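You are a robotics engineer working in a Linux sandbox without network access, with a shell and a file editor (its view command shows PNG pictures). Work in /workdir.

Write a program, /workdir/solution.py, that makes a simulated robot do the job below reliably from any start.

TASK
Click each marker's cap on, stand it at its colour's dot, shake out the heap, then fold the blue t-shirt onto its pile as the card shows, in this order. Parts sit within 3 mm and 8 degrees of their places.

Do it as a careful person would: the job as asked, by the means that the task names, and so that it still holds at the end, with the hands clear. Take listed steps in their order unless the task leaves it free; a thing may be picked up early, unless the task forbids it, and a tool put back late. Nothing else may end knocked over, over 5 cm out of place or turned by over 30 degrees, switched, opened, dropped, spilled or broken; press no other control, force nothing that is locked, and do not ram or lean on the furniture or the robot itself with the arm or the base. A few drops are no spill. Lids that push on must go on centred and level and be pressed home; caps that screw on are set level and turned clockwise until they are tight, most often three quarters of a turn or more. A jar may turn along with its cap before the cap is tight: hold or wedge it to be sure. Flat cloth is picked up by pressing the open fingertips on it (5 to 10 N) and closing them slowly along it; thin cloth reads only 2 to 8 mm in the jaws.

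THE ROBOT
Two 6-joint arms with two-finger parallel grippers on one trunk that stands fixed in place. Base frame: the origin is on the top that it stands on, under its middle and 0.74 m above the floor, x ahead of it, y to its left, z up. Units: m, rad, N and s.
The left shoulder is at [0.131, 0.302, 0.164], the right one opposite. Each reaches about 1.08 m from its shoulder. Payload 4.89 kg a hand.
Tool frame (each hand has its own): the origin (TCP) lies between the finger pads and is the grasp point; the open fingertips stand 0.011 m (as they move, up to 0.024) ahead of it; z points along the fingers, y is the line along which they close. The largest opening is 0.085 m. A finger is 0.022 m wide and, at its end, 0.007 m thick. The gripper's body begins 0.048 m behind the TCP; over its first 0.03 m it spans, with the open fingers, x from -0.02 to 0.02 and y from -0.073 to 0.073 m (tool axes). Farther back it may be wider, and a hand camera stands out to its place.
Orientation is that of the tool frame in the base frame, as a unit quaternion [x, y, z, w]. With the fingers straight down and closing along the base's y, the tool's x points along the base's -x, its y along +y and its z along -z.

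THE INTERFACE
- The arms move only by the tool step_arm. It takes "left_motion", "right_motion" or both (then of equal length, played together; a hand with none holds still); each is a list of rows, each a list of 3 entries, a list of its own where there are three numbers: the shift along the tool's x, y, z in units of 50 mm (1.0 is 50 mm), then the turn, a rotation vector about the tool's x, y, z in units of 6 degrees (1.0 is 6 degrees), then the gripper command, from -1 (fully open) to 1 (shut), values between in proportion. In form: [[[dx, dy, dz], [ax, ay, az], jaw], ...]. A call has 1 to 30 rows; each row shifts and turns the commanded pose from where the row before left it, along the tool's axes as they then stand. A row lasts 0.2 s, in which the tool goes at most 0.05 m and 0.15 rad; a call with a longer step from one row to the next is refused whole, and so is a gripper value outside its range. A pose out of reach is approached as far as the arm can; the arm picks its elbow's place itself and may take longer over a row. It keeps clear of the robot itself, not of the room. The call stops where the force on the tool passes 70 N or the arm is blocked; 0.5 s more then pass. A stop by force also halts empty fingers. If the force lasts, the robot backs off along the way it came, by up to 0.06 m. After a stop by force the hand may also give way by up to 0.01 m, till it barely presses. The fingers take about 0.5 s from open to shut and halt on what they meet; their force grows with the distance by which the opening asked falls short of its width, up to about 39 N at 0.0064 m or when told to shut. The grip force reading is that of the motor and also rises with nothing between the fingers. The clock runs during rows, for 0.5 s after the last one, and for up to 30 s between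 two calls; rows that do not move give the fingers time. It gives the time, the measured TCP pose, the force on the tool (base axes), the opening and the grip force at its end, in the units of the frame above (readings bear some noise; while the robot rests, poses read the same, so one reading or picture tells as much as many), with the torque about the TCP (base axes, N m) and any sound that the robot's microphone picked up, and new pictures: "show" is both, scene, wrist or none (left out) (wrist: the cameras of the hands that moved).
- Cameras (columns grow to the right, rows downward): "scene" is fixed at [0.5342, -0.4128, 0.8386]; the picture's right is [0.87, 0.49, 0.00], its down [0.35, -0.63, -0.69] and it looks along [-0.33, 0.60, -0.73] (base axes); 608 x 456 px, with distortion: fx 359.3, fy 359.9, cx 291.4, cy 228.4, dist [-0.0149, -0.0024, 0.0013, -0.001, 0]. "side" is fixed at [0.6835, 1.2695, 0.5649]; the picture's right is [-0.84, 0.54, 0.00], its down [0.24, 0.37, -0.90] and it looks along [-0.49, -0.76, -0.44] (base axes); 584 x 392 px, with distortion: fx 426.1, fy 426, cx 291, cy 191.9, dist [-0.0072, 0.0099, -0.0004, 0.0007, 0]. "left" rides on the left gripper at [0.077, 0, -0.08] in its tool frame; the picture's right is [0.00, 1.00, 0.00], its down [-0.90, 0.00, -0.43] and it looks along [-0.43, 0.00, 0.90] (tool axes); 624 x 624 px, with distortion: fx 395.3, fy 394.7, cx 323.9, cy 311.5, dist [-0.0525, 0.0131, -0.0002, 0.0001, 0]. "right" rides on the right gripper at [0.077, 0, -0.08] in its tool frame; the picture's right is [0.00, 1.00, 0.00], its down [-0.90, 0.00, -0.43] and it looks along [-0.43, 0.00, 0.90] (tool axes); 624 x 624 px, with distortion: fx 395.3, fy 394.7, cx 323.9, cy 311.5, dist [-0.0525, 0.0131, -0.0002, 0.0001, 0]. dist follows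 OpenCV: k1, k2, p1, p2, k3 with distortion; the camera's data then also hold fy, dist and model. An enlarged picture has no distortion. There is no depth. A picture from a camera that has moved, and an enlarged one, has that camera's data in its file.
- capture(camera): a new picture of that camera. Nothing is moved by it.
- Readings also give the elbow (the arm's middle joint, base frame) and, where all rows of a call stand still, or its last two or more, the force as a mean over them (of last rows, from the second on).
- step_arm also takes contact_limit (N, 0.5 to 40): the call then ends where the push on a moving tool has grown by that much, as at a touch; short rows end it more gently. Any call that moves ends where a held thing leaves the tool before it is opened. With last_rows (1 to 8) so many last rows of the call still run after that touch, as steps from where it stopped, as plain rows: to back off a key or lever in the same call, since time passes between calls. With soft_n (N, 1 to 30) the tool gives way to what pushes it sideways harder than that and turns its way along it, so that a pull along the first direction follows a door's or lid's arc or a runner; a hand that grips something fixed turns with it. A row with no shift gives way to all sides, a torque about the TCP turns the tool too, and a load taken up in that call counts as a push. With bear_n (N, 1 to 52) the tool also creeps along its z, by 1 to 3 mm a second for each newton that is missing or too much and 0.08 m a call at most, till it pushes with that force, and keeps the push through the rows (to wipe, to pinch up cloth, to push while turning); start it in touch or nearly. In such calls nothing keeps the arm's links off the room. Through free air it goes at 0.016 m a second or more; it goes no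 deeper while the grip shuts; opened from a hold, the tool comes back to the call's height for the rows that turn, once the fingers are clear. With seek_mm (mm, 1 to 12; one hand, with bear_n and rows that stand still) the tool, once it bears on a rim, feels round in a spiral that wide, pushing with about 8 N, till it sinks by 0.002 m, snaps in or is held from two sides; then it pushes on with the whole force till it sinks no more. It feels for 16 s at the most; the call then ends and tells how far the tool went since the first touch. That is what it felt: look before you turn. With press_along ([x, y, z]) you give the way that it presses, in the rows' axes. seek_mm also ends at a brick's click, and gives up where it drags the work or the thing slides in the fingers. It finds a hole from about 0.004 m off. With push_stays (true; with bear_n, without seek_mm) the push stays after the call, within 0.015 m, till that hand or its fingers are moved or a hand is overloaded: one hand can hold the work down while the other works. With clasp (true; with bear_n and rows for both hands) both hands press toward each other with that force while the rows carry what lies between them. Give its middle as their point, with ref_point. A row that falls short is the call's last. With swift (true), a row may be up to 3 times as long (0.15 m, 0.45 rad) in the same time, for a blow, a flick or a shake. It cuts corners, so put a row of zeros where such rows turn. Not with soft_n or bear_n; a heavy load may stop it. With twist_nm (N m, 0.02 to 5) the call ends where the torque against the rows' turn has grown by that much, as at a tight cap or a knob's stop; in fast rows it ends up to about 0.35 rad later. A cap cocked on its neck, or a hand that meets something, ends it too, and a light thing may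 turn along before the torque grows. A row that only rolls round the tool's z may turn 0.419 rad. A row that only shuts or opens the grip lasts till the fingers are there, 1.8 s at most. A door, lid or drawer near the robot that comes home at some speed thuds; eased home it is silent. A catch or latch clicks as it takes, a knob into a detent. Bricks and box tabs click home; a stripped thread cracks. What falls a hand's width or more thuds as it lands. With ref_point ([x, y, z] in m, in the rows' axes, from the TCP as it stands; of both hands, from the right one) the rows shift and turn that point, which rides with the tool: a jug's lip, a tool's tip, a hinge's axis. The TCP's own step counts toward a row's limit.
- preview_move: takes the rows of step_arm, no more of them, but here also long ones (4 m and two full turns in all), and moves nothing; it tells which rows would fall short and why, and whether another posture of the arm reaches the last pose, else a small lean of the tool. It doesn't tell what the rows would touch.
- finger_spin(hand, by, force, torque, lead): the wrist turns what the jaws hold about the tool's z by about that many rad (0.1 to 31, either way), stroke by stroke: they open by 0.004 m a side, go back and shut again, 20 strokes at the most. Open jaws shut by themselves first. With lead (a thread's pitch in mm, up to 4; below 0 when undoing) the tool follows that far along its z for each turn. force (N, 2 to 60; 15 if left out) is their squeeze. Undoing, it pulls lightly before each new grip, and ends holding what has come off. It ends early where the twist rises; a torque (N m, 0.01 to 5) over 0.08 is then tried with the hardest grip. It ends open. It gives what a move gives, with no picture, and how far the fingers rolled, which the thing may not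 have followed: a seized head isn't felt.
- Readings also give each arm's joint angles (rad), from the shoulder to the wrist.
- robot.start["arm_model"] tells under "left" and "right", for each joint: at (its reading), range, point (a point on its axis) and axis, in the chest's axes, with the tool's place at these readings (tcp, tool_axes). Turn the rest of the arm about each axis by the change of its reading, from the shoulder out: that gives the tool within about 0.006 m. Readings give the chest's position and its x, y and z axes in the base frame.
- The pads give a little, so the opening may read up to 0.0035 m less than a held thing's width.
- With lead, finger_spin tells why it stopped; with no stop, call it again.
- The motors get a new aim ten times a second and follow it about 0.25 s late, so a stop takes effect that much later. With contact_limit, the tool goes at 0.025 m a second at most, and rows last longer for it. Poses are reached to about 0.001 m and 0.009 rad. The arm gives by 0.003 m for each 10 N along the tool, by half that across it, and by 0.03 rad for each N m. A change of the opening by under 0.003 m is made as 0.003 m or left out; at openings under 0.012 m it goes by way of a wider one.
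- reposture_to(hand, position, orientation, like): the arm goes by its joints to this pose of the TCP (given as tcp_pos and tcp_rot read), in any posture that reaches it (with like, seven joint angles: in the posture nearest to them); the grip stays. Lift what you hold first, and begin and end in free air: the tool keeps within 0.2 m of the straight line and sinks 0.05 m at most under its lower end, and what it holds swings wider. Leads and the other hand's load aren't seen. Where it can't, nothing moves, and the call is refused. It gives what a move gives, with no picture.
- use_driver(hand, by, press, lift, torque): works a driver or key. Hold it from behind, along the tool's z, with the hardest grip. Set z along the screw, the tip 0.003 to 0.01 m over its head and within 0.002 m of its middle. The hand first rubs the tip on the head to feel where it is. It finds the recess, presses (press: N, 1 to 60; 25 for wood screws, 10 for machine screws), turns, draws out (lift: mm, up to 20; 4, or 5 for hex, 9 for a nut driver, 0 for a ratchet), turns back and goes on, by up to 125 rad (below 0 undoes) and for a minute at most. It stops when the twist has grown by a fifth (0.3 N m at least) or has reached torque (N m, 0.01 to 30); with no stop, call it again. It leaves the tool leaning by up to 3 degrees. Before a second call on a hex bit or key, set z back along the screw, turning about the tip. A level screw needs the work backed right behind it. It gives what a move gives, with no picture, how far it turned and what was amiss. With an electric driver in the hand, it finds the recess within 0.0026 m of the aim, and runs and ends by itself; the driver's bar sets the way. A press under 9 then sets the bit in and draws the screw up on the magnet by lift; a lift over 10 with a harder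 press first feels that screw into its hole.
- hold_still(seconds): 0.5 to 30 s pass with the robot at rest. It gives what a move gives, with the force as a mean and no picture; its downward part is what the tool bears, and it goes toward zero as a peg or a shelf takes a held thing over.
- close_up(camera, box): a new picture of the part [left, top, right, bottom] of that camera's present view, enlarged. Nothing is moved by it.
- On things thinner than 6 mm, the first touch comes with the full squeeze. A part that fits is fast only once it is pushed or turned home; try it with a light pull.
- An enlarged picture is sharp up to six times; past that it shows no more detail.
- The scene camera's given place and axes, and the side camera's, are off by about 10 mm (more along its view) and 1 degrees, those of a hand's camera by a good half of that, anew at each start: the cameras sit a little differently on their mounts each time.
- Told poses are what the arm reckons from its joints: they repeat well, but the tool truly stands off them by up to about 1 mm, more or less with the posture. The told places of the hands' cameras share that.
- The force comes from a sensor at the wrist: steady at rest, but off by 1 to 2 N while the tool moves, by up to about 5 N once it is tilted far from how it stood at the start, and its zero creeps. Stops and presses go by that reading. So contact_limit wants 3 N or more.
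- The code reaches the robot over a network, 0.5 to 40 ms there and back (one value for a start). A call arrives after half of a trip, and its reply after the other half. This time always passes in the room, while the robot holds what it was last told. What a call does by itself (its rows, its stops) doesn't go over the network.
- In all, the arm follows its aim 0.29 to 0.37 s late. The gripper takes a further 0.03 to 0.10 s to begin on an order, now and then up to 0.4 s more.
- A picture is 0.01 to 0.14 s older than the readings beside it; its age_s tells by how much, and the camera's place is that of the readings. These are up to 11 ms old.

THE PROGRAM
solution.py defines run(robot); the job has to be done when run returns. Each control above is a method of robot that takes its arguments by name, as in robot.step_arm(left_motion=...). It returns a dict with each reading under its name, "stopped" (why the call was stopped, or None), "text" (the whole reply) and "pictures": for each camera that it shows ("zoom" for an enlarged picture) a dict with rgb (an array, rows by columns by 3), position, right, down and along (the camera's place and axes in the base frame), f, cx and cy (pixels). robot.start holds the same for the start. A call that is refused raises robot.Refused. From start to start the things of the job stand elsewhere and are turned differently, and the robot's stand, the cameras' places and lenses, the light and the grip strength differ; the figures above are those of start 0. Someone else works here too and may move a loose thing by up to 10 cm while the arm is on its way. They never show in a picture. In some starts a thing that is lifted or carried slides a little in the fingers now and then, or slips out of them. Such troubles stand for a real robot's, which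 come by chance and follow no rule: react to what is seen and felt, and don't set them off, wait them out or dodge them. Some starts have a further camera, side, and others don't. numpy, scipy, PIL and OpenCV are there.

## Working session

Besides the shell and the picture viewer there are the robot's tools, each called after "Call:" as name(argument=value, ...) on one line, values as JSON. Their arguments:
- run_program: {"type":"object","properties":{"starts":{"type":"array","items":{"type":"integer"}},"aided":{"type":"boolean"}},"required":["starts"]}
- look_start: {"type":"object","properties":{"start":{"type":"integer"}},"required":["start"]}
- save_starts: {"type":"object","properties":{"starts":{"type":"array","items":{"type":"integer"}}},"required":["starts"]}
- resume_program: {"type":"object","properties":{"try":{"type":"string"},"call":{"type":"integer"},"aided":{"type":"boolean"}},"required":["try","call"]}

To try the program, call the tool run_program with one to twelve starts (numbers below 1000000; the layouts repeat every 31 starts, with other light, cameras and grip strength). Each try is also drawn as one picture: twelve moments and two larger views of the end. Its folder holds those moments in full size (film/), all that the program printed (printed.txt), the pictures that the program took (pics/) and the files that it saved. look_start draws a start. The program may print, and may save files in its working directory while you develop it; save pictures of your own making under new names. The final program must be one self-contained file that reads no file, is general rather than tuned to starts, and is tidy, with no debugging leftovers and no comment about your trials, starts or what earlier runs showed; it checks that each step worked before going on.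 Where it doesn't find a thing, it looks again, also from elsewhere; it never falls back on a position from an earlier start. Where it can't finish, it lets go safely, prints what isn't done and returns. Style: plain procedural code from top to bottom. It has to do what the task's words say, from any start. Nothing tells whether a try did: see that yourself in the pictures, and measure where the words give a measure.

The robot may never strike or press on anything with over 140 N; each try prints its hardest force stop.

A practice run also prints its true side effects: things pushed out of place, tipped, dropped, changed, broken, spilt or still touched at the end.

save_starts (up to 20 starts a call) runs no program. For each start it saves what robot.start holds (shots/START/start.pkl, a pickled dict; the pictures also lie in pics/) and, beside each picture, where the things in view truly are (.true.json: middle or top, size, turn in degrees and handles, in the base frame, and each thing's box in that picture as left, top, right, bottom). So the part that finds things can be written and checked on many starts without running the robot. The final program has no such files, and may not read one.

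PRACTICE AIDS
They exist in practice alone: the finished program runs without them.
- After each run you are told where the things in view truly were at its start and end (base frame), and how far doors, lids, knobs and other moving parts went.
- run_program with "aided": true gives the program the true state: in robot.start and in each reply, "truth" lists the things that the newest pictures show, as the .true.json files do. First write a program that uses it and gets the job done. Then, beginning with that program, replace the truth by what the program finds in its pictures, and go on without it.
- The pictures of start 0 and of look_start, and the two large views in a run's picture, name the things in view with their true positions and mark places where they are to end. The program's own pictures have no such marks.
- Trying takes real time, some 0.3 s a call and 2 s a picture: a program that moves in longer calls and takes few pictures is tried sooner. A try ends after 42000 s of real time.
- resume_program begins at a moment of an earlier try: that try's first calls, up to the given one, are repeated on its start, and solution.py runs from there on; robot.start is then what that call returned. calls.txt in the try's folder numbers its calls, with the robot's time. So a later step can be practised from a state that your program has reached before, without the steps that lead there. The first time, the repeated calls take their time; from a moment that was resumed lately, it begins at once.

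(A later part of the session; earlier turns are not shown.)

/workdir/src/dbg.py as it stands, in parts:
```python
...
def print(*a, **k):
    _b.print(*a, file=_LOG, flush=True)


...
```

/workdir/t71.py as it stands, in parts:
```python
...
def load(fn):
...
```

```bash
cd /workdir && sed -n 261,490p src/shirt.py; cat src/main.py src/b1.py
```

```text
    if len(free) * CELL ** 2 > 0.003:
        return end_hold(m, at(free[(free @ flat(S["dice"].normal(heading, 15) * DEG)[:2]).argmax()], 0))
    if S.get("lifted"):
        top = pile_top().reshape(-1, 3)
        covered = top[top[:, 2] > PILE[2] + 0.005]
        if len(covered) > 0.12 * len(top):
            armpit = on_shirt(S["pile"], S["dice"].normal(-0.01, 0.01), -0.07, PILE[2])
            return at(covered[np.linalg.norm(covered - armpit, axis=1).argmin()], PILE[2] + 0.008), ways(S["pile"])[0]
    return find_heap()


def crease(u):
    """How far from the middle the sides are folded; the hem's end is narrower, so that it stays hidden under the chest."""
    return 0.089 + 0.027 * u


def fold_side(m, lie, side):
    """Folds this side of the shirt, with its sleeve, onto the back; the inner side comes first. Gives the new map and lie."""
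    up, out = ways(lie)[0], side * ways(lie)[1]
    (cuff, off_cuff), tracks = cuff_hold(m, lie, side, 0.33), {}
    for hand, spot, half, turn, pull, stroke in [("right", hem_hold(m, lie, side), crease(0), 0, -0.001, -out),
                                                 ("left", cuff, crease(0.33) + 0.0105, 70 * side, 0.013, off_cuff - 2 * (off_cuff @ out) * out)]:
        flap = side * in_shirt(lie, spot)[1] - half
        arc = [np.r_[spot - across * flap * out + pull * up + (0.007 * across + high * flap) * Z, turn * across / 2] for across, high in [(1, 0.85), (2, 0)]]
        tracks[hand] = [spot] + stroked(arc, 0.03 * stroke)
    legs = pinch(tracks, {"right": out, "left": off_cuff})
    if not attempt(lay, legs, 0.025):
        release(0.03, HANDS)
    S["tag"] = "one" if side < 0 else "strip"  #D
    m = inspect(0.005)
    if m is None:
        raise Stuck("the shirt isn't on the table")
    u, w = outline([1, -1])[0].T
    lie, misses = refine(m, lie, np.c_[u, np.clip(w, 0.002 - crease(u), crease(u) - 0.002 + (side < 0))])
    print("check", side, lie, f"{agreement(misses, 0.008):.2f} {agreement(misses, 0.015):.2f} {np.nanmin(misses):.3f} {np.nanmax(misses):.3f}")  #D
    if agreement(misses, 0.015) < 0.75 + 0.05 * side or np.nanmin(misses) < -0.024:
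        raise Stuck("a side's fold isn't straight")
    return m, lie


def look_at_collar(lie):
    """Where the middle of the strip is at the level of its neck, as seen by the hands that hold up its hem."""
    views = sorted((glance(h, False) for h in HANDS), key=lambda v: abs(in_shirt(lie, v["place"])[1]))
    keep("dragged", views)  #D
    m = cloth_map(views, 0.005, (boxes()[0, 1, 1] + 0.005, np.inf))
    seen, miss = find_collar(m, lie) if m else (lie, 1)
    print("collar", in_shirt(lie, on_shirt(seen, NECK, 0)), seen[2] / DEG, miss, TRUTH[0] and in_shirt(lie, TRUTH[0]["neck"]))  #D
    if miss > 0.004:
        raise Stuck("the collar isn't seen")
    lie = np.r_[on_shirt((*on_shirt(seen, NECK, 0)[:2], lie[2]), -NECK, 0)[:2], lie[2]]
    sides = [in_shirt(lie, edge_at(m, on_shirt(lie, 0.425, s * crease(0.425)), s * ways(lie)[1], 0))[1] for s in (-1, 1)]
    print("sides", sides)  #D
    return on_shirt(lie, NECK, np.mean(sides) * (abs(np.ptp(sides) / 2 - crease(0.425)) < 0.012))


def fold_hem(m, lie):
    """Draws the strip by its hem corners till its upper half lies across the pile, where both hands reach it, and folds the hem up to the collar.
    It halts on the way to look at the collar against the table. Gives the shirt's lie."""
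    (up, out), pile, sides = ways(lie), S["pile"], {"right": -1, "left": 1}
    closing = {h: unit(s * out - up) for h, s in sides.items()}
    spots = {h: corner_at(m, on_shirt(lie, 0, s * crease(0)), closing[h], 0.06) - 0.014 * closing[h] for h, s in sides.items()}
    skew, across = (spots["left"] - spots["right"]) @ up / 2, {h: in_shirt(lie, spot)[1] for h, spot in spots.items()}

    def lie_at(neck, angle):
        return np.r_[(neck - NECK * flat(angle))[:2], angle]

    def tracks(now, turned, steps):
        return {h: [np.r_[on_shirt(now, u + s * skew * math.cos(2 * yaw * DEG), across[h], z), turned - s * (yaw - steps[0][2])] for u, z, yaw in steps]
                for h, s in sides.items()}

    halt, top = lie_at(on_shirt(pile, 0, 0.235), pile[2] - 88 * DEG), [(0.14, 0.205, 18), (0.27, 0.235, 45)]
    first = tracks(halt, (halt[2] - lie[2]) / DEG, [(0.35, 0.115, 0), (0.035, 0.12, 0), *top, (0.27, 0.075, 90), (0.27, 0.15, 90), (0.27, 0.075, 90)])
    follow(pinch({h: [spot, at(spot - 0.02 * up, 0.07)] + first[h] for h, spot in spots.items()}, closing, 0.03, 0.067)[:5], 0.035)
    neck, hem = look_at_collar(halt), on_shirt(halt, 0.035, 0)
    way, reach, pull = unit(neck - hem), (np.linalg.norm(neck - hem) + 0.447) / 2, in_shirt(pile, neck)[1] - 0.073
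    # A collar that lies off the line stays mostly off it while the strip is drawn on.
    course = unit(way + 3 * ways(halt)[0])
    drawn = lie_at(neck - pull * course, math.atan2(course[1], course[0]))
    if abs(in_shirt(pile, on_shirt(drawn, NECK, 0))[0]) > 0.045:
        raise Stuck("the shirt would miss the pile")
    back = tracks(halt, 0, [*top[::-1], (0.035, 0.12, 0)])
    over = tracks(drawn, (drawn[2] - halt[2]) / DEG, [top[1], *top, (0.37, 0.15, 80), (GRIP_LINE + 0.015, 0.075, 90)])
    farther = np.r_[neck - (pull + reach) * way - hem, 0]
    lay(plan({h: stroked(back[h][1:] + [back[h][-1] + farther] + over[h][1:], 0.016 * (ways(drawn)[0] + s * ways(drawn)[1])) for h, s in sides.items()}), 0.03)
    inspect_pile(0.062)  #D
    print("neck off", TRUTH[0] and np.array(in_shirt(drawn, TRUTH[0]["neck"])) - [NECK, 0], drawn[2] / DEG, reach, skew, across)  #D
    return drawn


def turn_onto_pile(lie):
    """Lifts the folded shirt by hem and shoulders together, turns it and lays it face up on the pile, its collar over the others."""
    up, pile, tracks = ways(lie)[0], S["pile"], {}
    turn = (pile[2] - math.pi - lie[2]) / DEG
    for hand, w in (("left", 0.076), ("right", -0.076)):
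        spot = on_shirt(lie, GRIP_LINE + 0.042, -w, PILE[2] + 0.001)
        turning = np.r_[on_shirt(pile, -0.07, -0.05, 0.30) + w * flat(lie[2] + (90 + turn / 2) * DEG), turn / 2]
        laying = [np.r_[on_shirt(pile, u, w, PILE[2] + z), turn] for u, z in LAYING]
        tracks[hand] = [spot, at(spot - 0.11 * up, 0.17), at(spot - 0.16 * up, 0.29), turning] + stroked(laying, 0.08 * ways(pile)[0] + 0.004 * Z)
    FILM.update(HANDS)  #D
    legs = pinch(tracks, {h: up for h in HANDS}, 0.084, 0.133, 8)
    follow(legs[:4], 0.035)
    truth("hang")  #D
    lay(legs[4:], 0.025, 0.044)
    FILM.clear()  #D


def pat_down(spot):
    """Presses a bulge on the pile flat."""
    hover, down = plan({"right": [spot + 0.05 * Z, at(spot, PILE[2] + 0.006)]}, {"right": ways(S["pile"])[0]})
    approach({"right": (*hover[0]["right"], 0.025)})
    press(down[-1], 0.025, 8)
    release(0.025, ["right"])


def check_pile():
    """Pats bulges down, and makes sure that the shirt covers the pile squarely and smoothly, with its print and collar on top."""
    m = inspect_pile(0.062)
    shown, (u, w) = find_print(m), in_shirt(S["pile"], m["points"])
    print("on pile", np.array([u.min(), u.max(), w.min(), w.max()]), shown is not None and shown - S["print"])  #D
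    oblique()  #D
    if shown is None:
        raise Stuck("the shirt doesn't lie face up on the pile")
    along, across = np.subtract(in_shirt(S["pile"], shown), in_shirt(S["pile"], S["print"]))
    sticks_out = np.minimum(np.abs(w) - PILE_HALF[1] - 0.003, np.abs(w - across) - 0.12).max() > 0
    if abs(along - 0.015) > 0.022 or abs(across + 0.002) > 0.022 or np.abs(u).max() > PILE_HALF[0] + 0.02 or sticks_out:
        raise Stuck("the shirt doesn't lie square on the pile")
    for pats in (3, 2, 1, 0):
        top = pile_top()
        heights, level = top[..., 2], np.median(top[..., 2])
        print("heights", level, heights.max(), np.unravel_index(heights.argmax(), heights.shape), "low", np.percentile(heights[:-25], 3), "collar", heights[-20:, 50:-50].mean())  #D
        if heights.max() - level < 0.0135 or not pats:
            break
        pat_down(top[heights == heights.max()][0])
    inspect_pile(0.062)  #D
    if np.percentile(heights[:-25], 3) < PILE[2] or heights.max() - level > 0.02 or heights[-20:, 50:-50].mean() > level:
        raise Stuck("the shirt doesn't lie smoothly on the pile")


def put_shirt_down():
    """Drapes a shirt that is still in hand on the free part of the table."""
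    hand = next((h for h in HANDS if S["jaw"][h] == 1 and opening(h) > LAYER / 2 and tip_of(h)[2] > 0.07), None)
    release(0.03, [h for h in HANDS if h != hand])
    if hand:
        middle = vec(S["table"][1, 0] - 0.18, 0.33 + 0.7 * max(S["shift"][1], 0) if hand == "left" else 0.3, 0)
        end = middle + (0.3 * flat(100 * DEG) if hand == "left" else vec(-0.07, 0.05, 0))
        attempt(approach, {"right": (*rest(), OPEN)} if hand == "left" else {"left": ASIDE})
        for z, lifted in itertools.product((0.56, 0.46, 0.36, 0.2), (0.3, 0)):
            if attempt(lambda: go(*sum(plan({hand: [at(tip_of(hand), max(tip_of(hand)[2], lifted)), at(middle, z), at(end, 0.06)]}), []))):
                return


def flatness(m):
    """The shirt's lie, the share of its outline that is where it belongs if it lies spread face down, and the widest miss."""
    edge, out = outline([1, -1])
    lie, misses = match(m, edge, out, ABOUT_AHEAD)
    misses = misses[~np.isnan(misses) & (on_shirt(lie, *edge.T)[:, :2] < S["table"][1] + 0.015).all(1)]
    face_down = find_print(m) is None and abs(lie[2] / DEG - 100) < 15
    return lie, face_down * ((-0.02 < misses) & (misses < 0.01)).sum() / max(len(misses), 100), misses.max(initial=0)


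def lately(done, *steps):
    """The last of the steps that were done, as far back as they were of these kinds."""
    return list(itertools.takewhile(lambda step: step in steps, done[::-1]))


def next_steps(m, done):
    """The steps that would bring the shirt on, the best first, from how it lies and from what was done; each comes with what it has to know."""
    if m:
        lie, share, widest = flatness(m)
        print("open", lie, best_lie(), f"{share:.2f} print {9.0 * (find_print(m) is not None)}", *[f"| {s} {l[2] / DEG:.0f} {max(e, 0):.2f}" for s in (1, -1) for e, l in [find_side(m, s, ABOUT_AHEAD)]], f"rim {from_rim(lie):.3f}")  #D
        on_table = from_rim(lie) > 0.012 and on_shirt(lie, *HALF_SHIRT[5])[1] < S["table"][1, 1] + 0.03
        if on_table and share > max(0.85, 0.91 - 0.01 * done.count(spread)) and lately(done, fold, smooth).count(fold) < 2:
            yield fold, m, lie
        if share > 0.5 + 0.19 * len(lately(done, smooth)) and widest < 0.07:
            yield smooth, m, lie
        for side in (1, -1) * (lately(done, spread, smooth, fold).count(spread) < 3 + (find_print(m) is not None)):
            clear, lie = find_side(m, side, ABOUT_AHEAD)
            if clear > 0 and 77 < lie[2] / DEG < 116:
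                yield spread, m, lie, side
        # Hung by its inner sleeve, the shirt comes to lie with the loose half of its hem underneath, out of the fingers' way.
        for side, needed in [(-1, 0.45), (1, 0.3), (-1, 0.1), (1, 0.1)]:
            clear, lie = find_side(m, side, range(0, 360, 5))
            print("any", side, lie, clear)  #D
            if clear > needed:
                yield shake_out, *sleeve_hold(m, lie, side)


def fold(m, lie):
    for side in (-1, 1):
        m, lie = fold_side(m, lie, side)
    neck, miss = find_collar(m, lie)
    if miss < 0.0028 and abs(in_shirt(lie, on_shirt(neck, NECK, 0))[1]) > 0.018:
        raise Stuck("the collar isn't in the middle")
    find_pile()
    turn_onto_pile(fold_hem(m, lie))
    check_pile()


def fold_shirt():
    """Shakes the heap out, spreads the shirt and folds it; after each step it looks at what the shirt needs next.
    A step that has left the shirt as it was isn't tried again."""
    find_pile()
    m, done, in_vain, began = None, [], [], S["last"]["time"]
    while len(in_vain) < 12:
        try:
            before, m = m, inspect() if in_vain else None
            if bool(m) != bool(before) or m and (m["body"] ^ before["body"]).sum() * CELL ** 2 > 0.0015:
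                in_vain = []
            untried = ((step, *facts) for step, *facts in next_steps(m, done) if (step, facts[2:]) not in in_vain)
            step, *facts = next(untried, None) or (shake_out, *any_hold(m, 295 if len(lately(done, shake_out)) % 3 else 50))
            if S["last"]["time"] > began + PATIENCE[step is not shake_out]:
                break
            done, in_vain = done + [step], in_vain + [(step, facts[2:])]
            S["tag"] = {shake_out: "diag", spread: "flat", smooth: "flatter", fold: "x"}[step]  #D
            step(*facts)
            if step is fold:
                return
        except Stuck as trouble:
            print(f"Setback: {trouble}.")
            failed(trouble)  #D
            S["tag"] = "stuck"  #D
            in_vain.append(None)
            attempt(put_shirt_down)
            attempt(release, 0.04, HANDS)
    raise Stuck("the shirt isn't folded")


def put_block_back():
    """Slides the marker block to where it stood at first, and looks whether the markers still stand in it."""
    approach({"left": ASIDE, "right": (*rest(), OPEN)})
    find_block()
    slide_block(np.zeros(3))
    for colour in COLOURS:
        if (colour, "standing") in S["rods"] and not stands(colour):
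            del S["rods"][colour, "standing"]


def let_go():
    attempt(put_shirt_down)
    attempt(release, 0.04, HANDS)
    attempt(approach, {"left": ASIDE, "right": (*PARK["right"], OPEN)})


def run(robot):
    begin(robot)
    prepare()  #D
    folded = False
    if attempt(set_up_cameras) or attempt(set_up_cameras):
        attempt(place_markers)
        folded = not loose_markers() and attempt(fold_shirt)
        attempt(put_block_back)
        if folded and loose_markers():
            attempt(place_markers)
            attempt(put_block_back)
    for colour in loose_markers():
        print(f"Not done: the {colour} marker doesn't stand capped at its dot.")
    if not folded:
        print("Not done: the blue t-shirt isn't folded onto its pile.")
    let_go()
    print("RESULT", loose_markers(), folded, S["last"]["time"])  #D


def run(robot):
    begin(robot)
    prepare()
    def job():
        quick_setup()
        pretend_slid()
        try:
            fold_shirt()
            print("RESULT ok")
        except Stuck:
            inspect()
    guarded(job)
```

```bash
cd /workdir && cat src/see.py; cat dev.sh; cat t107.py; cat t105.py; cat t106.py
```

```text
CELL = 0.002
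CORNER, CELLS = np.array([-0.3, -0.35]), (500, 800)
HALF_SHIRT = np.array([(0, 0), (0, 0.17), (0.28, 0.175), (0.268, 0.21), (0.359, 0.274), (0.438, 0.152), (0.473, 0.074), (0.486, 0.06), (0.476, 0)])


def hidden_in(v, pile):
    """Where in the picture the robot, or the pile, hides what lies on the table."""
    hidden = np.zeros(v["rgb"].shape[:2], np.uint8)
    for hand, side in zip(HANDS, (-1, 1)):
        foot = np.array([at(ARM_BASE * side, z) * [side, 1, 1] for z in (0.03, 0.1, 0.17)])
        for centres, radii in [(arm(hand, *pose(hand))[2], ARM_RADII), hand_balls(*pose(hand), opening(hand)), (foot, np.full(3, 0.072))]:
            for pixel, depth, radius in zip(project(v, centres), (centres - v["place"]) @ v["axes"][:, 2], radii):
                if depth > 1.5 * radius and np.abs(pixel).max() < 2000:
                    cv2.circle(hidden, pixel.astype(int).tolist(), int(6 + 1.12 * v["lens"][0, 0] * radius / depth), 1, -1)
    corners = np.array(list(itertools.product(*(boxes()[4] + [[-0.012], [0.012]]).T)))
    if pile and ((corners - v["place"]) @ v["axes"][:, 2]).min() > 0.02:
        cv2.fillConvexPoly(hidden, cv2.convexHull(project(v, corners).astype(np.int32)), 1)
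    return hidden


def glance(hand, pile=True):
    v = snap(hand)
    return dict(v, hidden=hidden_in(v, pile))


def is_blue(rgb):
    a, b = chroma(cv2.GaussianBlur(rgb, (0, 0), 0.8))
    return (b > 0.10) & (b - a > 0.28) & (a < 0.02) & (rgb.max(-1) > 20)


def cloth_map(views, z, limits=(-np.inf, np.inf)):
    """The shirt as seen from above at the level z, within limits in y: which cells are seen, and how far each lies outside its outline."""
    grid = np.dstack([*(CORNER[:, None, None] + CELL * np.indices(CELLS)), np.full(CELLS, z)])
    rgb, seen = np.zeros((*CELLS, 3), np.uint8), np.zeros(CELLS, bool)
    for v in views:
        new = warp(v, grid, 255 - 255 * v["hidden"]) == 255
        rgb[new & ~seen], seen = warp(v, grid)[new & ~seen], seen | new
    distance, nearest = ndimage.distance_transform_edt(~seen, return_indices=True)
    blue = is_blue(rgb[tuple(nearest)]) & (distance < 0.03 / CELL) & (limits[0] < grid[..., 1]) & (grid[..., 1] < limits[1])
    labels, count = ndimage.label(ndimage.binary_opening(ndimage.binary_fill_holes(ndimage.binary_closing(blue, iterations=2))))
    areas = ndimage.sum(seen, labels, range(1, count + 1)) * CELL ** 2
    if not count or areas.max() < 0.004:
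        return None
    body = labels == 1 + areas.argmax()
    outside = np.where(body, 0.5 - ndimage.distance_transform_edt(body), ndimage.distance_transform_edt(~body) - 0.5) * CELL
    return {"rgb": rgb, "seen": seen, "body": body & seen, "outside": outside, "points": CORNER + CELL * np.argwhere(body & seen)}


def read(m, layer, points):
    return ndimage.map_coordinates(m[layer].astype(np.float32, copy=False), ((np.asarray(points)[..., :2] - CORNER) / CELL).T, order=1, mode="nearest")


def on_shirt(lie, u, w, z=0.0):
    """The point that lies u up from the middle of the hem and w to its right, for a shirt that lies at (x, y, angle)."""
    return at(lie, z) + np.multiply.outer(u, flat(lie[2])) + np.multiply.outer(w, flat(lie[2] - math.pi / 2))


def in_shirt(lie, points):
    offset = np.asarray(points)[..., :2] - lie[:2]
    return offset @ flat(lie[2])[:2], offset @ flat(lie[2] - math.pi / 2)[:2]


def outline(sides):
    """Points (u, w) along these sides of the flat shirt, a centimetre apart, and the way out from each."""
    legs = [(np.linspace(a, b, math.ceil(np.linalg.norm(b - a) / 0.01), endpoint=False), unit((b - a)[::-1] * [-1, 1])) for a, b in zip(HALF_SHIRT, HALF_SHIRT[1:])]
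    edge, out = np.vstack([points for points, _ in legs]), np.vstack([np.tile(way, (len(points), 1)) for points, way in legs])
    return np.vstack([edge * [1, s] for s in sides]), np.vstack([out * [1, s] for s in sides])


def refine(m, lie, edge):
    """The lie near this one at which the edge best follows the shirt's outline, and the misses at those of its points that are seen."""
    seen = read(m, "seen", on_shirt(lie, *edge.T)) > 0.5
    fit = least_squares(lambda x: read(m, "outside", on_shirt(x, *edge[seen].T)), lie, x_scale=[1, 1, 4], diff_step=1e-3, loss="cauchy", f_scale=0.005, max_nfev=30)
    return fit.x, np.where(seen, read(m, "outside", on_shirt(fit.x, *edge.T)), np.nan)


def match(m, edge, out, angles):
    """The lie, anywhere and at about one of these angles, at which the edge best follows the shirt's outline, and its misses."""
    low, high = ((m["points"].min(0) - 0.05 - CORNER) / CELL).astype(int).clip(0), ((m["points"].max(0) + 0.05 - CORNER) / CELL).astype(int)
    signs = np.where(m["body"], 1.0, -1.0 * m["seen"])[low[0]:high[0]:2, low[1]:high[1]:2].astype(np.float32)
    middle, best = edge.mean(0), (-np.inf,)
    for angle in np.array(angles) * DEG:
        kernel = np.zeros((181, 181), np.float32)
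        for offset in (-0.03, -0.016, -0.006, 0.006, 0.016):
            cells = np.round(on_shirt((0, 0, angle), *(edge - middle + offset * out).T)[:, :2] / (2 * CELL)).astype(int) + 90
            np.add.at(kernel, tuple(cells.T), 1 if offset < 0 else -1.5)
        scores = cv2.filter2D(np.pad(signs, 1, constant_values=-1), -1, kernel, borderType=cv2.BORDER_REPLICATE)[1:-1, 1:-1]
        place = CORNER + CELL * (low + 2 * np.array(np.unravel_index(scores.argmax(), scores.shape)))
        best = max(best, (scores.max(), np.r_[on_shirt((*place, angle), *-middle)[:2], angle]), key=lambda b: b[0])
    return refine(m, best[1], edge)


def agreement(misses, within):
    """The share of an edge that lies so near the outline, where unseen points count half."""
    unseen = np.isnan(misses)
    return ((np.abs(misses[~unseen]) < within).sum() + 0.5 * unseen.sum()) / len(misses)


def side_piece(side):
    """The outline from the hem to the shoulder, in which the armpit counts threefold."""
    edge, out = outline([side])
    counts = (np.abs(edge[:, 1]) > 0.1) * (edge[:, 0] > 0.02) * (1 + 2 * (np.linalg.norm(np.abs(edge) - HALF_SHIRT[2], axis=1) < 0.045))
    return np.repeat(edge, counts, axis=0), np.repeat(out, counts, axis=0)


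def top_piece(side):
    """The outline from this side's cuff over the collar to the other shoulder."""
    edge, out = outline([1, -1])
    top = (edge[:, 0] > 0.305) & (edge[:, 1] * side > -0.15)
    return edge[top], out[top]


def find_side(m, side, angles):
    """How clearly this side of the shirt shows in the outline (above 0 if it does), and the lie that it tells."""
    fits = [(*match(m, *piece(side), angles), needed) for piece, needed in [(side_piece, 0.73 - 0.05 * side), (top_piece, 0.845)]]
    return max((((agreement(misses, 0.013) - needed) / (1 - needed), lie) for lie, misses, needed in fits), key=lambda fit: fit[0])


def find_print(m):
    """The middle of the yellow and red print on the shirt's front; None if it doesn't show."""
    a, b = chroma(m["rgb"])
    cells = np.argwhere(m["body"] & (m["outside"] < -0.008) & (b - a < np.median((b - a)[m["body"]]) - 0.7))
    return CORNER + CELL * cells.mean(0) if len(cells) * CELL ** 2 > 0.0004 else None


def relief(views, grid):
    """The cloth's height over a millimetre grid: the level at which the views agree best on its grain."""
    grains, levels, scores = [], np.arange(0.03, 0.125, 0.001), []
    for v in views:
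        light = np.log(v["rgb"].sum(-1, dtype=np.float32) + 20)
        grain = cv2.GaussianBlur(light, (0, 0), 0.8) - cv2.GaussianBlur(light, (0, 0), 3)
        grains.append(grain / np.sqrt(cv2.GaussianBlur(grain ** 2, (0, 0), 4) + 1e-6) * (1 - v["hidden"]))
    for z in levels:
        laid = np.array([warp(v, grid + z * Z, grain) for v, grain in zip(views, grains)])
        scores.append(cv2.GaussianBlur(laid.sum(0) ** 2 - (laid ** 2).sum(0), (0, 0), 5))
    heights = ndimage.median_filter(levels[ndimage.gaussian_filter1d(scores, 1, axis=0).argmax(0)], 11)
    patches = ndimage.label(ndimage.morphological_gradient(heights, 3) < 0.0045)[0]
    stray = (patches == 0) | (np.bincount(patches.ravel())[patches] < 900)
    return heights[tuple(ndimage.distance_transform_edt(stray, return_indices=True)[1])]


def find_collar(m, lie):
    """The lie near this one at which the shirt's neck follows the outline, and how well it does."""
    edge, out = outline([1, -1])
    neck = np.abs(edge[:, 1]) < 0.085
    edge, neck = edge[neck & (edge[:, 0] > 0.4)], on_shirt(lie, 0.476, 0)
    best = (np.inf,)
    for angle in lie[2] + np.arange(-14, 15, 2) * DEG:
        origins = on_shirt((*neck[:2], angle), *np.meshgrid(np.arange(-0.06, 0.061, 0.003) - 0.476, np.arange(-0.04, 0.041, 0.003))).reshape(-1, 1, 3)
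        misses = read(m, "outside", (origins + on_shirt((0, 0, angle), *edge.T)).reshape(-1, 3)).reshape(len(origins), -1)
        scores = np.minimum(np.abs(misses), 0.01).mean(1) + 0.002 * (angle - lie[2]) ** 2
        best = min(best, (scores.min(), np.r_[origins[scores.argmin(), 0, :2], angle]), key=lambda b: b[0])
    return best[1], best[0]
./mk.sh base.py kin.py cam.py dbg.py rods.py markers.py cloth.py see.py shirt.py ${1:-main.py}
from redo import *
import pickle
np.set_printoptions(precision=3,suppress=True,linewidth=250)
G=build(); G0=build(); src=open('src/kin_v5.py').read(); exec(src[src.index('def gaps'):src.index('def room')],G0)
for name,k in [('089_start288',407),('089_start288',567),('089_start302',395),('089_start302',766),('089_start298',348),('084_start252',417),('084_start256',333),('084_start258',416),('084_start259',319),('084_start270',435),('084_start270',514),('084_start270',559),('089_start280',348),('089_start296',351),('089_start281',525),('089_start331',348),('089_start308',357)]:
    sh,L=pickle.load(open(f'tmp/maps_{name}.pkl','rb')); _,m,lie,*_=[x for x in L if x[0]==k][0]
    for g in (G0,G):
        f=Fake(0,g); f.thick=0.003; g['S'].clear(); g['begin'](f); g['place_room'](g['DOTS']+sh)
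        def pinch(tracks,closing,*a):
            legs=g['plan']({h:[t[0]+0.07*g['Z']]+t for h,t in tracks.items()},closing)
            first=math.atan2(closing['left'][1],closing['left'][0])*57.3+90; o=[]
            for leg in legs[1:]:
                R=leg[-1]['left'][1]; o.append(f"({(math.atan2(-R[0,1],R[1,1])*57.3+180-first+180)%360-180:.0f},{math.asin(R[2,0])*57.3:.0f})")
            c=g['arm']('left',*legs[1][-1]['left'])[2][:-1]; x,y,z=c.T
            card=np.hypot(np.maximum(0.89*x+0.45*z+0.027,z-0.285).clip(0),(np.abs(y-sh[1]-0.18)-0.275).clip(0))-g['ARM_RADII'][:-1]
            print(name,k,tracks['left'][0][:2],f'first {first:.0f}',*o,f'card {card[13:].min():.3f}',c[13+card[13:].argmin()]); raise Done
        g['pinch']=pinch
        try: g['fold_side'](m,lie,-1)
        except Done: pass
"""every try at the pile: strip, collar view, result"""
import sys,os,cv2,numpy as np,pickle
from redo import *
np.set_printoptions(precision=3,suppress=True,linewidth=200)
G=build(); ims=[]; W=int(os.environ.get('W',320))
for dr in sorted(sum([glob.glob('runs/'+a+'*') for a in sys.argv[1:]],[])):
    r=Run(dr[5:],G); S=G['S']; sh=S['shift']; L=pickle.load(open(f'tmp/maps_{dr[5:]}.pkl','rb'))[1]; ks=[x[0] for x in L]
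    tops=[k for k in r.num if k and r.hand(k)=='right' and np.linalg.norm(np.array(r.info(k)['position'])-sh-[0.37,0.05,0.45])<0.11 and abs(r.info(k)['position'][2]-0.447)<0.01]
    for a,b in zip(tops,tops[1:]):
        if any(a<k<b for k in ks) or a<min(ks): continue
        m0=G['cloth_map']([r.glance(a,False)],0.047,(-np.inf,G['boxes']()[0,1,1]+0.03))
        (x,y),size,angle=cv2.minAreaRect((m0['points']*1000).astype(np.float32)); pile=np.array([x/1000,y/1000,(135+(angle+45)%90)*np.pi/180])
        v=r.glance(b,False); m=G['cloth_map']([v],0.062,(-np.inf,G['boxes']()[0,1,1]+0.03)); u,w=G['in_shirt'](pile,m['points'])
        grid=G['on_shirt'](pile,*np.mgrid[0.16:-0.16:-0.001,-0.16:0.16:0.001])
        im=cv2.resize(G['warp'](v,grid+[0,0,0.062])[:,:,::-1],(W,W)); im=cv2.convertScaleAbs(im,alpha=170/np.median(im[W//3:-W//3,W//3:-W//3,0]))
        k=W/320; cv2.rectangle(im,(int((160-107.5)*k),int((160-122)*k)),(int((160+107.5)*k),int((160+122)*k)),(0,255,255),1); cv2.line(im,(W//2,0),(W//2,40),(0,255,255),1)
        ms=[x for x in L if x[0]<a][-1][1]; (x,y),size,angle=cv2.minAreaRect((ms['points']*1000).astype(np.float32)); lie=np.array([x/1000,y/1000,(45+(angle+45)%90)*np.pi/180])
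        q=((G['on_shirt'](lie,*np.meshgrid(np.linspace(0.27,-0.27,W),np.linspace(-0.135,0.135,W//2),indexing='ij'))[...,:2]-G['CORNER'])/0.002).astype(np.float32)
        st=cv2.remap(ms['rgb'],q[...,1],q[...,0],cv2.INTER_CUBIC)[:,:,::-1].copy(); st=cv2.convertScaleAbs(st,alpha=190/np.median(st[60:-60,50:-50,0]))
        cv2.putText(im,dr[5:]+f' {b}',(3,14),0,0.5,(0,255,255),1); ims.append(np.hstack([st,im]))
        pr=G['find_print'](m)
        print(dr[5:],b,np.array([u.min(),u.max(),w.min(),w.max()]),pr is not None and np.subtract(G['in_shirt'](pile,pr),G['in_shirt'](pile,G['find_print'](m0))))
n=int(os.environ.get('N',4)); ims+=[np.zeros_like(ims[0])]*(-len(ims)%n)
cv2.imwrite('tmp/a.png',np.vstack([np.hstack(ims[i:i+n]) for i in range(0,len(ims),n)]))
"""calls between inspections"""
from redo import *
import pickle
np.set_printoptions(precision=3,suppress=True,linewidth=250)
G=build(); globals().update({k:v for k,v in G.items() if k[0]!='_'}); begin(Fake(0,G))
for f in sorted(sum([glob.glob('tmp/maps_'+a+'*') for a in sys.argv[1:]],[])):
    sh,L=pickle.load(open(f,'rb')); place_room(DOTS+sh); dr='runs/'+f[9:-4]
    calls=[l.split() for l in open(dr+'/calls.txt')]; caps=[i for i,c in enumerate(calls) if c[3]=='capture']
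    nums=sorted(int(os.path.basename(x).split('_')[0]) for x in glob.glob(dr+'/pics/*.png')); nums=[n for n in nums if n]
    assert len(nums)==len(caps),(len(nums),len(caps))
    for a,b in zip(L,L[1:]):
        i,j=caps[nums.index(a[0])+1],caps[nums.index(b[0])]
        d=np.diff([float(c[1]) for c in calls[i:j]])
        if nums.index(b[0])-nums.index(a[0])==2 and (find_print(a[1]) is None)!=(find_print(b[1]) is None) and len(b[1]['points'])*CELL**2>0.135:
            m,lie=b[1],b[2]
            short=[float(np.maximum(read(m,'outside',on_shirt(lie,[0,0.455],np.array([0.14,0.115])*s)),0).sum()) for s in (-1,1)]
            print(f[9:-4].replace('_start',' '),a[0],calls[i][0],sh[:2].round(2),f"area {len(a[1]['points'])*CELL**2:.3f}>{len(m['points'])*CELL**2:.3f} sh {b[3]:.2f} short",np.array(short),f'ang {lie[2]/DEG:.0f}',' '.join(f'{x:.1f}' for x in d[-9:]))
```

```bash
cd /workdir && python t107.py 2>&1 | tail -40; python - <<'E'
import json,glob
f=sorted(glob.glob('shots/*/pics/*scene.true.json'))
print(len(f))
d=json.load(open(f[0]))
print([ (x.get('name')) for x in (d if isinstance(d,list) else d.get('things',d))])
E
```

```text
089_start288 407 [0.006 0.652] first -45 (40,45) (25,45) (30,58) (30,58) (50,58) card -0.043 [-0.158  0.518  0.264]
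089_start288 407 [0.006 0.652] first -45 (20,15) (25,45) (30,58) (30,58) (50,58) card 0.046 [-0.024  0.606  0.076]
089_start288 567 [-0.001  0.671] first -43 (20,45) (25,58) (50,58) (50,45) (50,58) card -0.019 [-0.161  0.578  0.301]
089_start288 567 [-0.001  0.671] first -43 (20,15) (25,58) (50,58) (50,45) (50,58) card 0.048 [-0.068  0.527  0.284]
089_start302 395 [0.036 0.662] first -44 (40,58) (25,58) (-10,58) (-30,58) (-50,58) card -0.048 [-0.185  0.534  0.233]
089_start302 395 [0.036 0.662] first -44 (20,30) (25,58) (-10,58) (-30,58) (-50,58) card 0.022 [-0.097  0.551  0.284]
089_start302 766 [-0.011  0.639] first -36 (20,30) (25,58) (30,58) (30,58) (50,58) card 0.006 [-0.116  0.512  0.285]
089_start302 766 [-0.011  0.639] first -36 (40,30) (25,58) (30,58) (30,58) (50,58) card 0.020 [-0.035  0.582  0.071]
089_start298 348 [0.03  0.652] first -40 (40,45) (25,58) (-30,58) (-50,58) (-50,58) card -0.020 [-0.132  0.504  0.263]
089_start298 348 [0.03  0.652] first -40 (40,30) (25,58) (-30,58) (-50,58) (-50,58) card 0.038 [-0.078  0.491  0.281]
084_start252 417 [0.035 0.664] first -47 (20,45) (25,58) (30,58) (30,58) (50,58) card -0.005 [-0.156  0.595  0.265]
084_start252 417 [0.035 0.664] first -47 (20,30) (25,58) (30,58) (30,58) (50,58) card 0.020 [-0.1    0.561  0.284]
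084_start256 333 [0.012 0.656] first -44 (40,45) (25,58) (50,58) (30,58) (50,58) card -0.039 [-0.154  0.52   0.264]
084_start256 333 [0.012 0.656] first -44 (40,30) (25,58) (50,58) (30,58) (50,58) card 0.022 [-0.097  0.504  0.282]
084_start258 416 [0.018 0.657] first -43 (40,58) (25,58) (30,58) (30,58) (50,58) card -0.048 [-0.178  0.519  0.272]
084_start258 416 [0.018 0.657] first -43 (60,30) (25,58) (30,58) (30,58) (50,58) card 0.031 [-0.111  0.617  0.257]
084_start259 319 [0.037 0.659] first -43 (40,58) (25,58) (-10,58) (-30,58) (-50,58) card -0.048 [-0.183  0.53   0.233]
084_start259 319 [0.037 0.659] first -43 (20,30) (25,58) (-10,58) (-30,58) (-50,58) card 0.024 [-0.095  0.548  0.284]
084_start270 435 [0.026 0.654] first -43 (40,58) (25,58) (30,58) (30,58) (50,58) card -0.048 [-0.172  0.518  0.272]
084_start270 435 [0.026 0.654] first -43 (20,30) (25,58) (30,58) (30,58) (50,58) card 0.020 [-0.1    0.543  0.284]
084_start270 514 [0.019 0.655] first -40 (20,45) (25,58) (-30,58) (-50,58) (-70,58) card -0.036 [-0.164  0.565  0.265]
084_start270 514 [0.019 0.655] first -40 (20,30) (25,58) (-30,58) (-50,58) (-70,58) card 0.016 [-0.105  0.537  0.284]
084_start270 559 [0.022 0.662] first -37 (40,45) (25,45) (-30,45) (-50,45) (-50,45) card -0.026 [-0.139  0.506  0.263]
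084_start270 559 [0.022 0.662] first -37 (20,30) (25,45) (-30,45) (-50,45) (-50,45) card 0.016 [-0.104  0.538  0.283]
089_start280 348 [0.026 0.6  ] first -45 (0,45) (-15,45) (-50,45) (-70,45) (-90,45) card 0.080 [-0.133  0.578  0.266]
089_start280 348 [0.026 0.6  ] first -45 (0,45) (-15,45) (-50,45) (-70,45) (-90,45) card 0.080 [-0.133  0.578  0.266]
089_start296 351 [0.025 0.603] first -43 (0,45) (-15,45) (-50,45) (-70,45) (-90,45) card 0.078 [-0.114  0.564  0.302]
089_start296 351 [0.025 0.603] first -43 (0,45) (-15,45) (-50,45) (-70,45) (-90,45) card 0.078 [-0.114  0.564  0.302]
089_start281 525 [0.074 0.598] first -42 (0,45) (-15,45) (-70,45) (-70,45) (-70,45) card 0.042 [-0.101  0.572  0.266]
089_start281 525 [0.074 0.598] first -42 (0,45) (-15,45) (-70,45) (-70,45) (-70,45) card 0.042 [-0.101  0.572  0.266]
089_start331 348 [0.044 0.588] first -57 (0,45) (-35,45) (-30,45) (-30,45) (-10,45) card 0.191 [-0.067  0.562  0.337]
089_start331 348 [0.044 0.588] first -57 (0,45) (-35,45) (-30,45) (-30,45) (-10,45) card 0.191 [-0.067  0.562  0.337]
089_start308 357 [0.057 0.588] first -52 (0,45) (-15,45) (-50,45) (-70,45) (-70,45) card 0.142 [-0.08   0.571  0.302]
089_start308 357 [0.057 0.588] first -52 (0,45) (-15,45) (-50,45) (-70,45) (-70,45) card 0.142 [-0.08   0.571  0.302]
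31
['red marker', 'yellow marker', 'green marker', 'purple marker', 'red marker cap', 'yellow marker cap', 'green marker cap', 'purple marker cap', 'blue t-shirt', 'folded blue t-shirt', 'folded blue t-shirt', 'class board']
```

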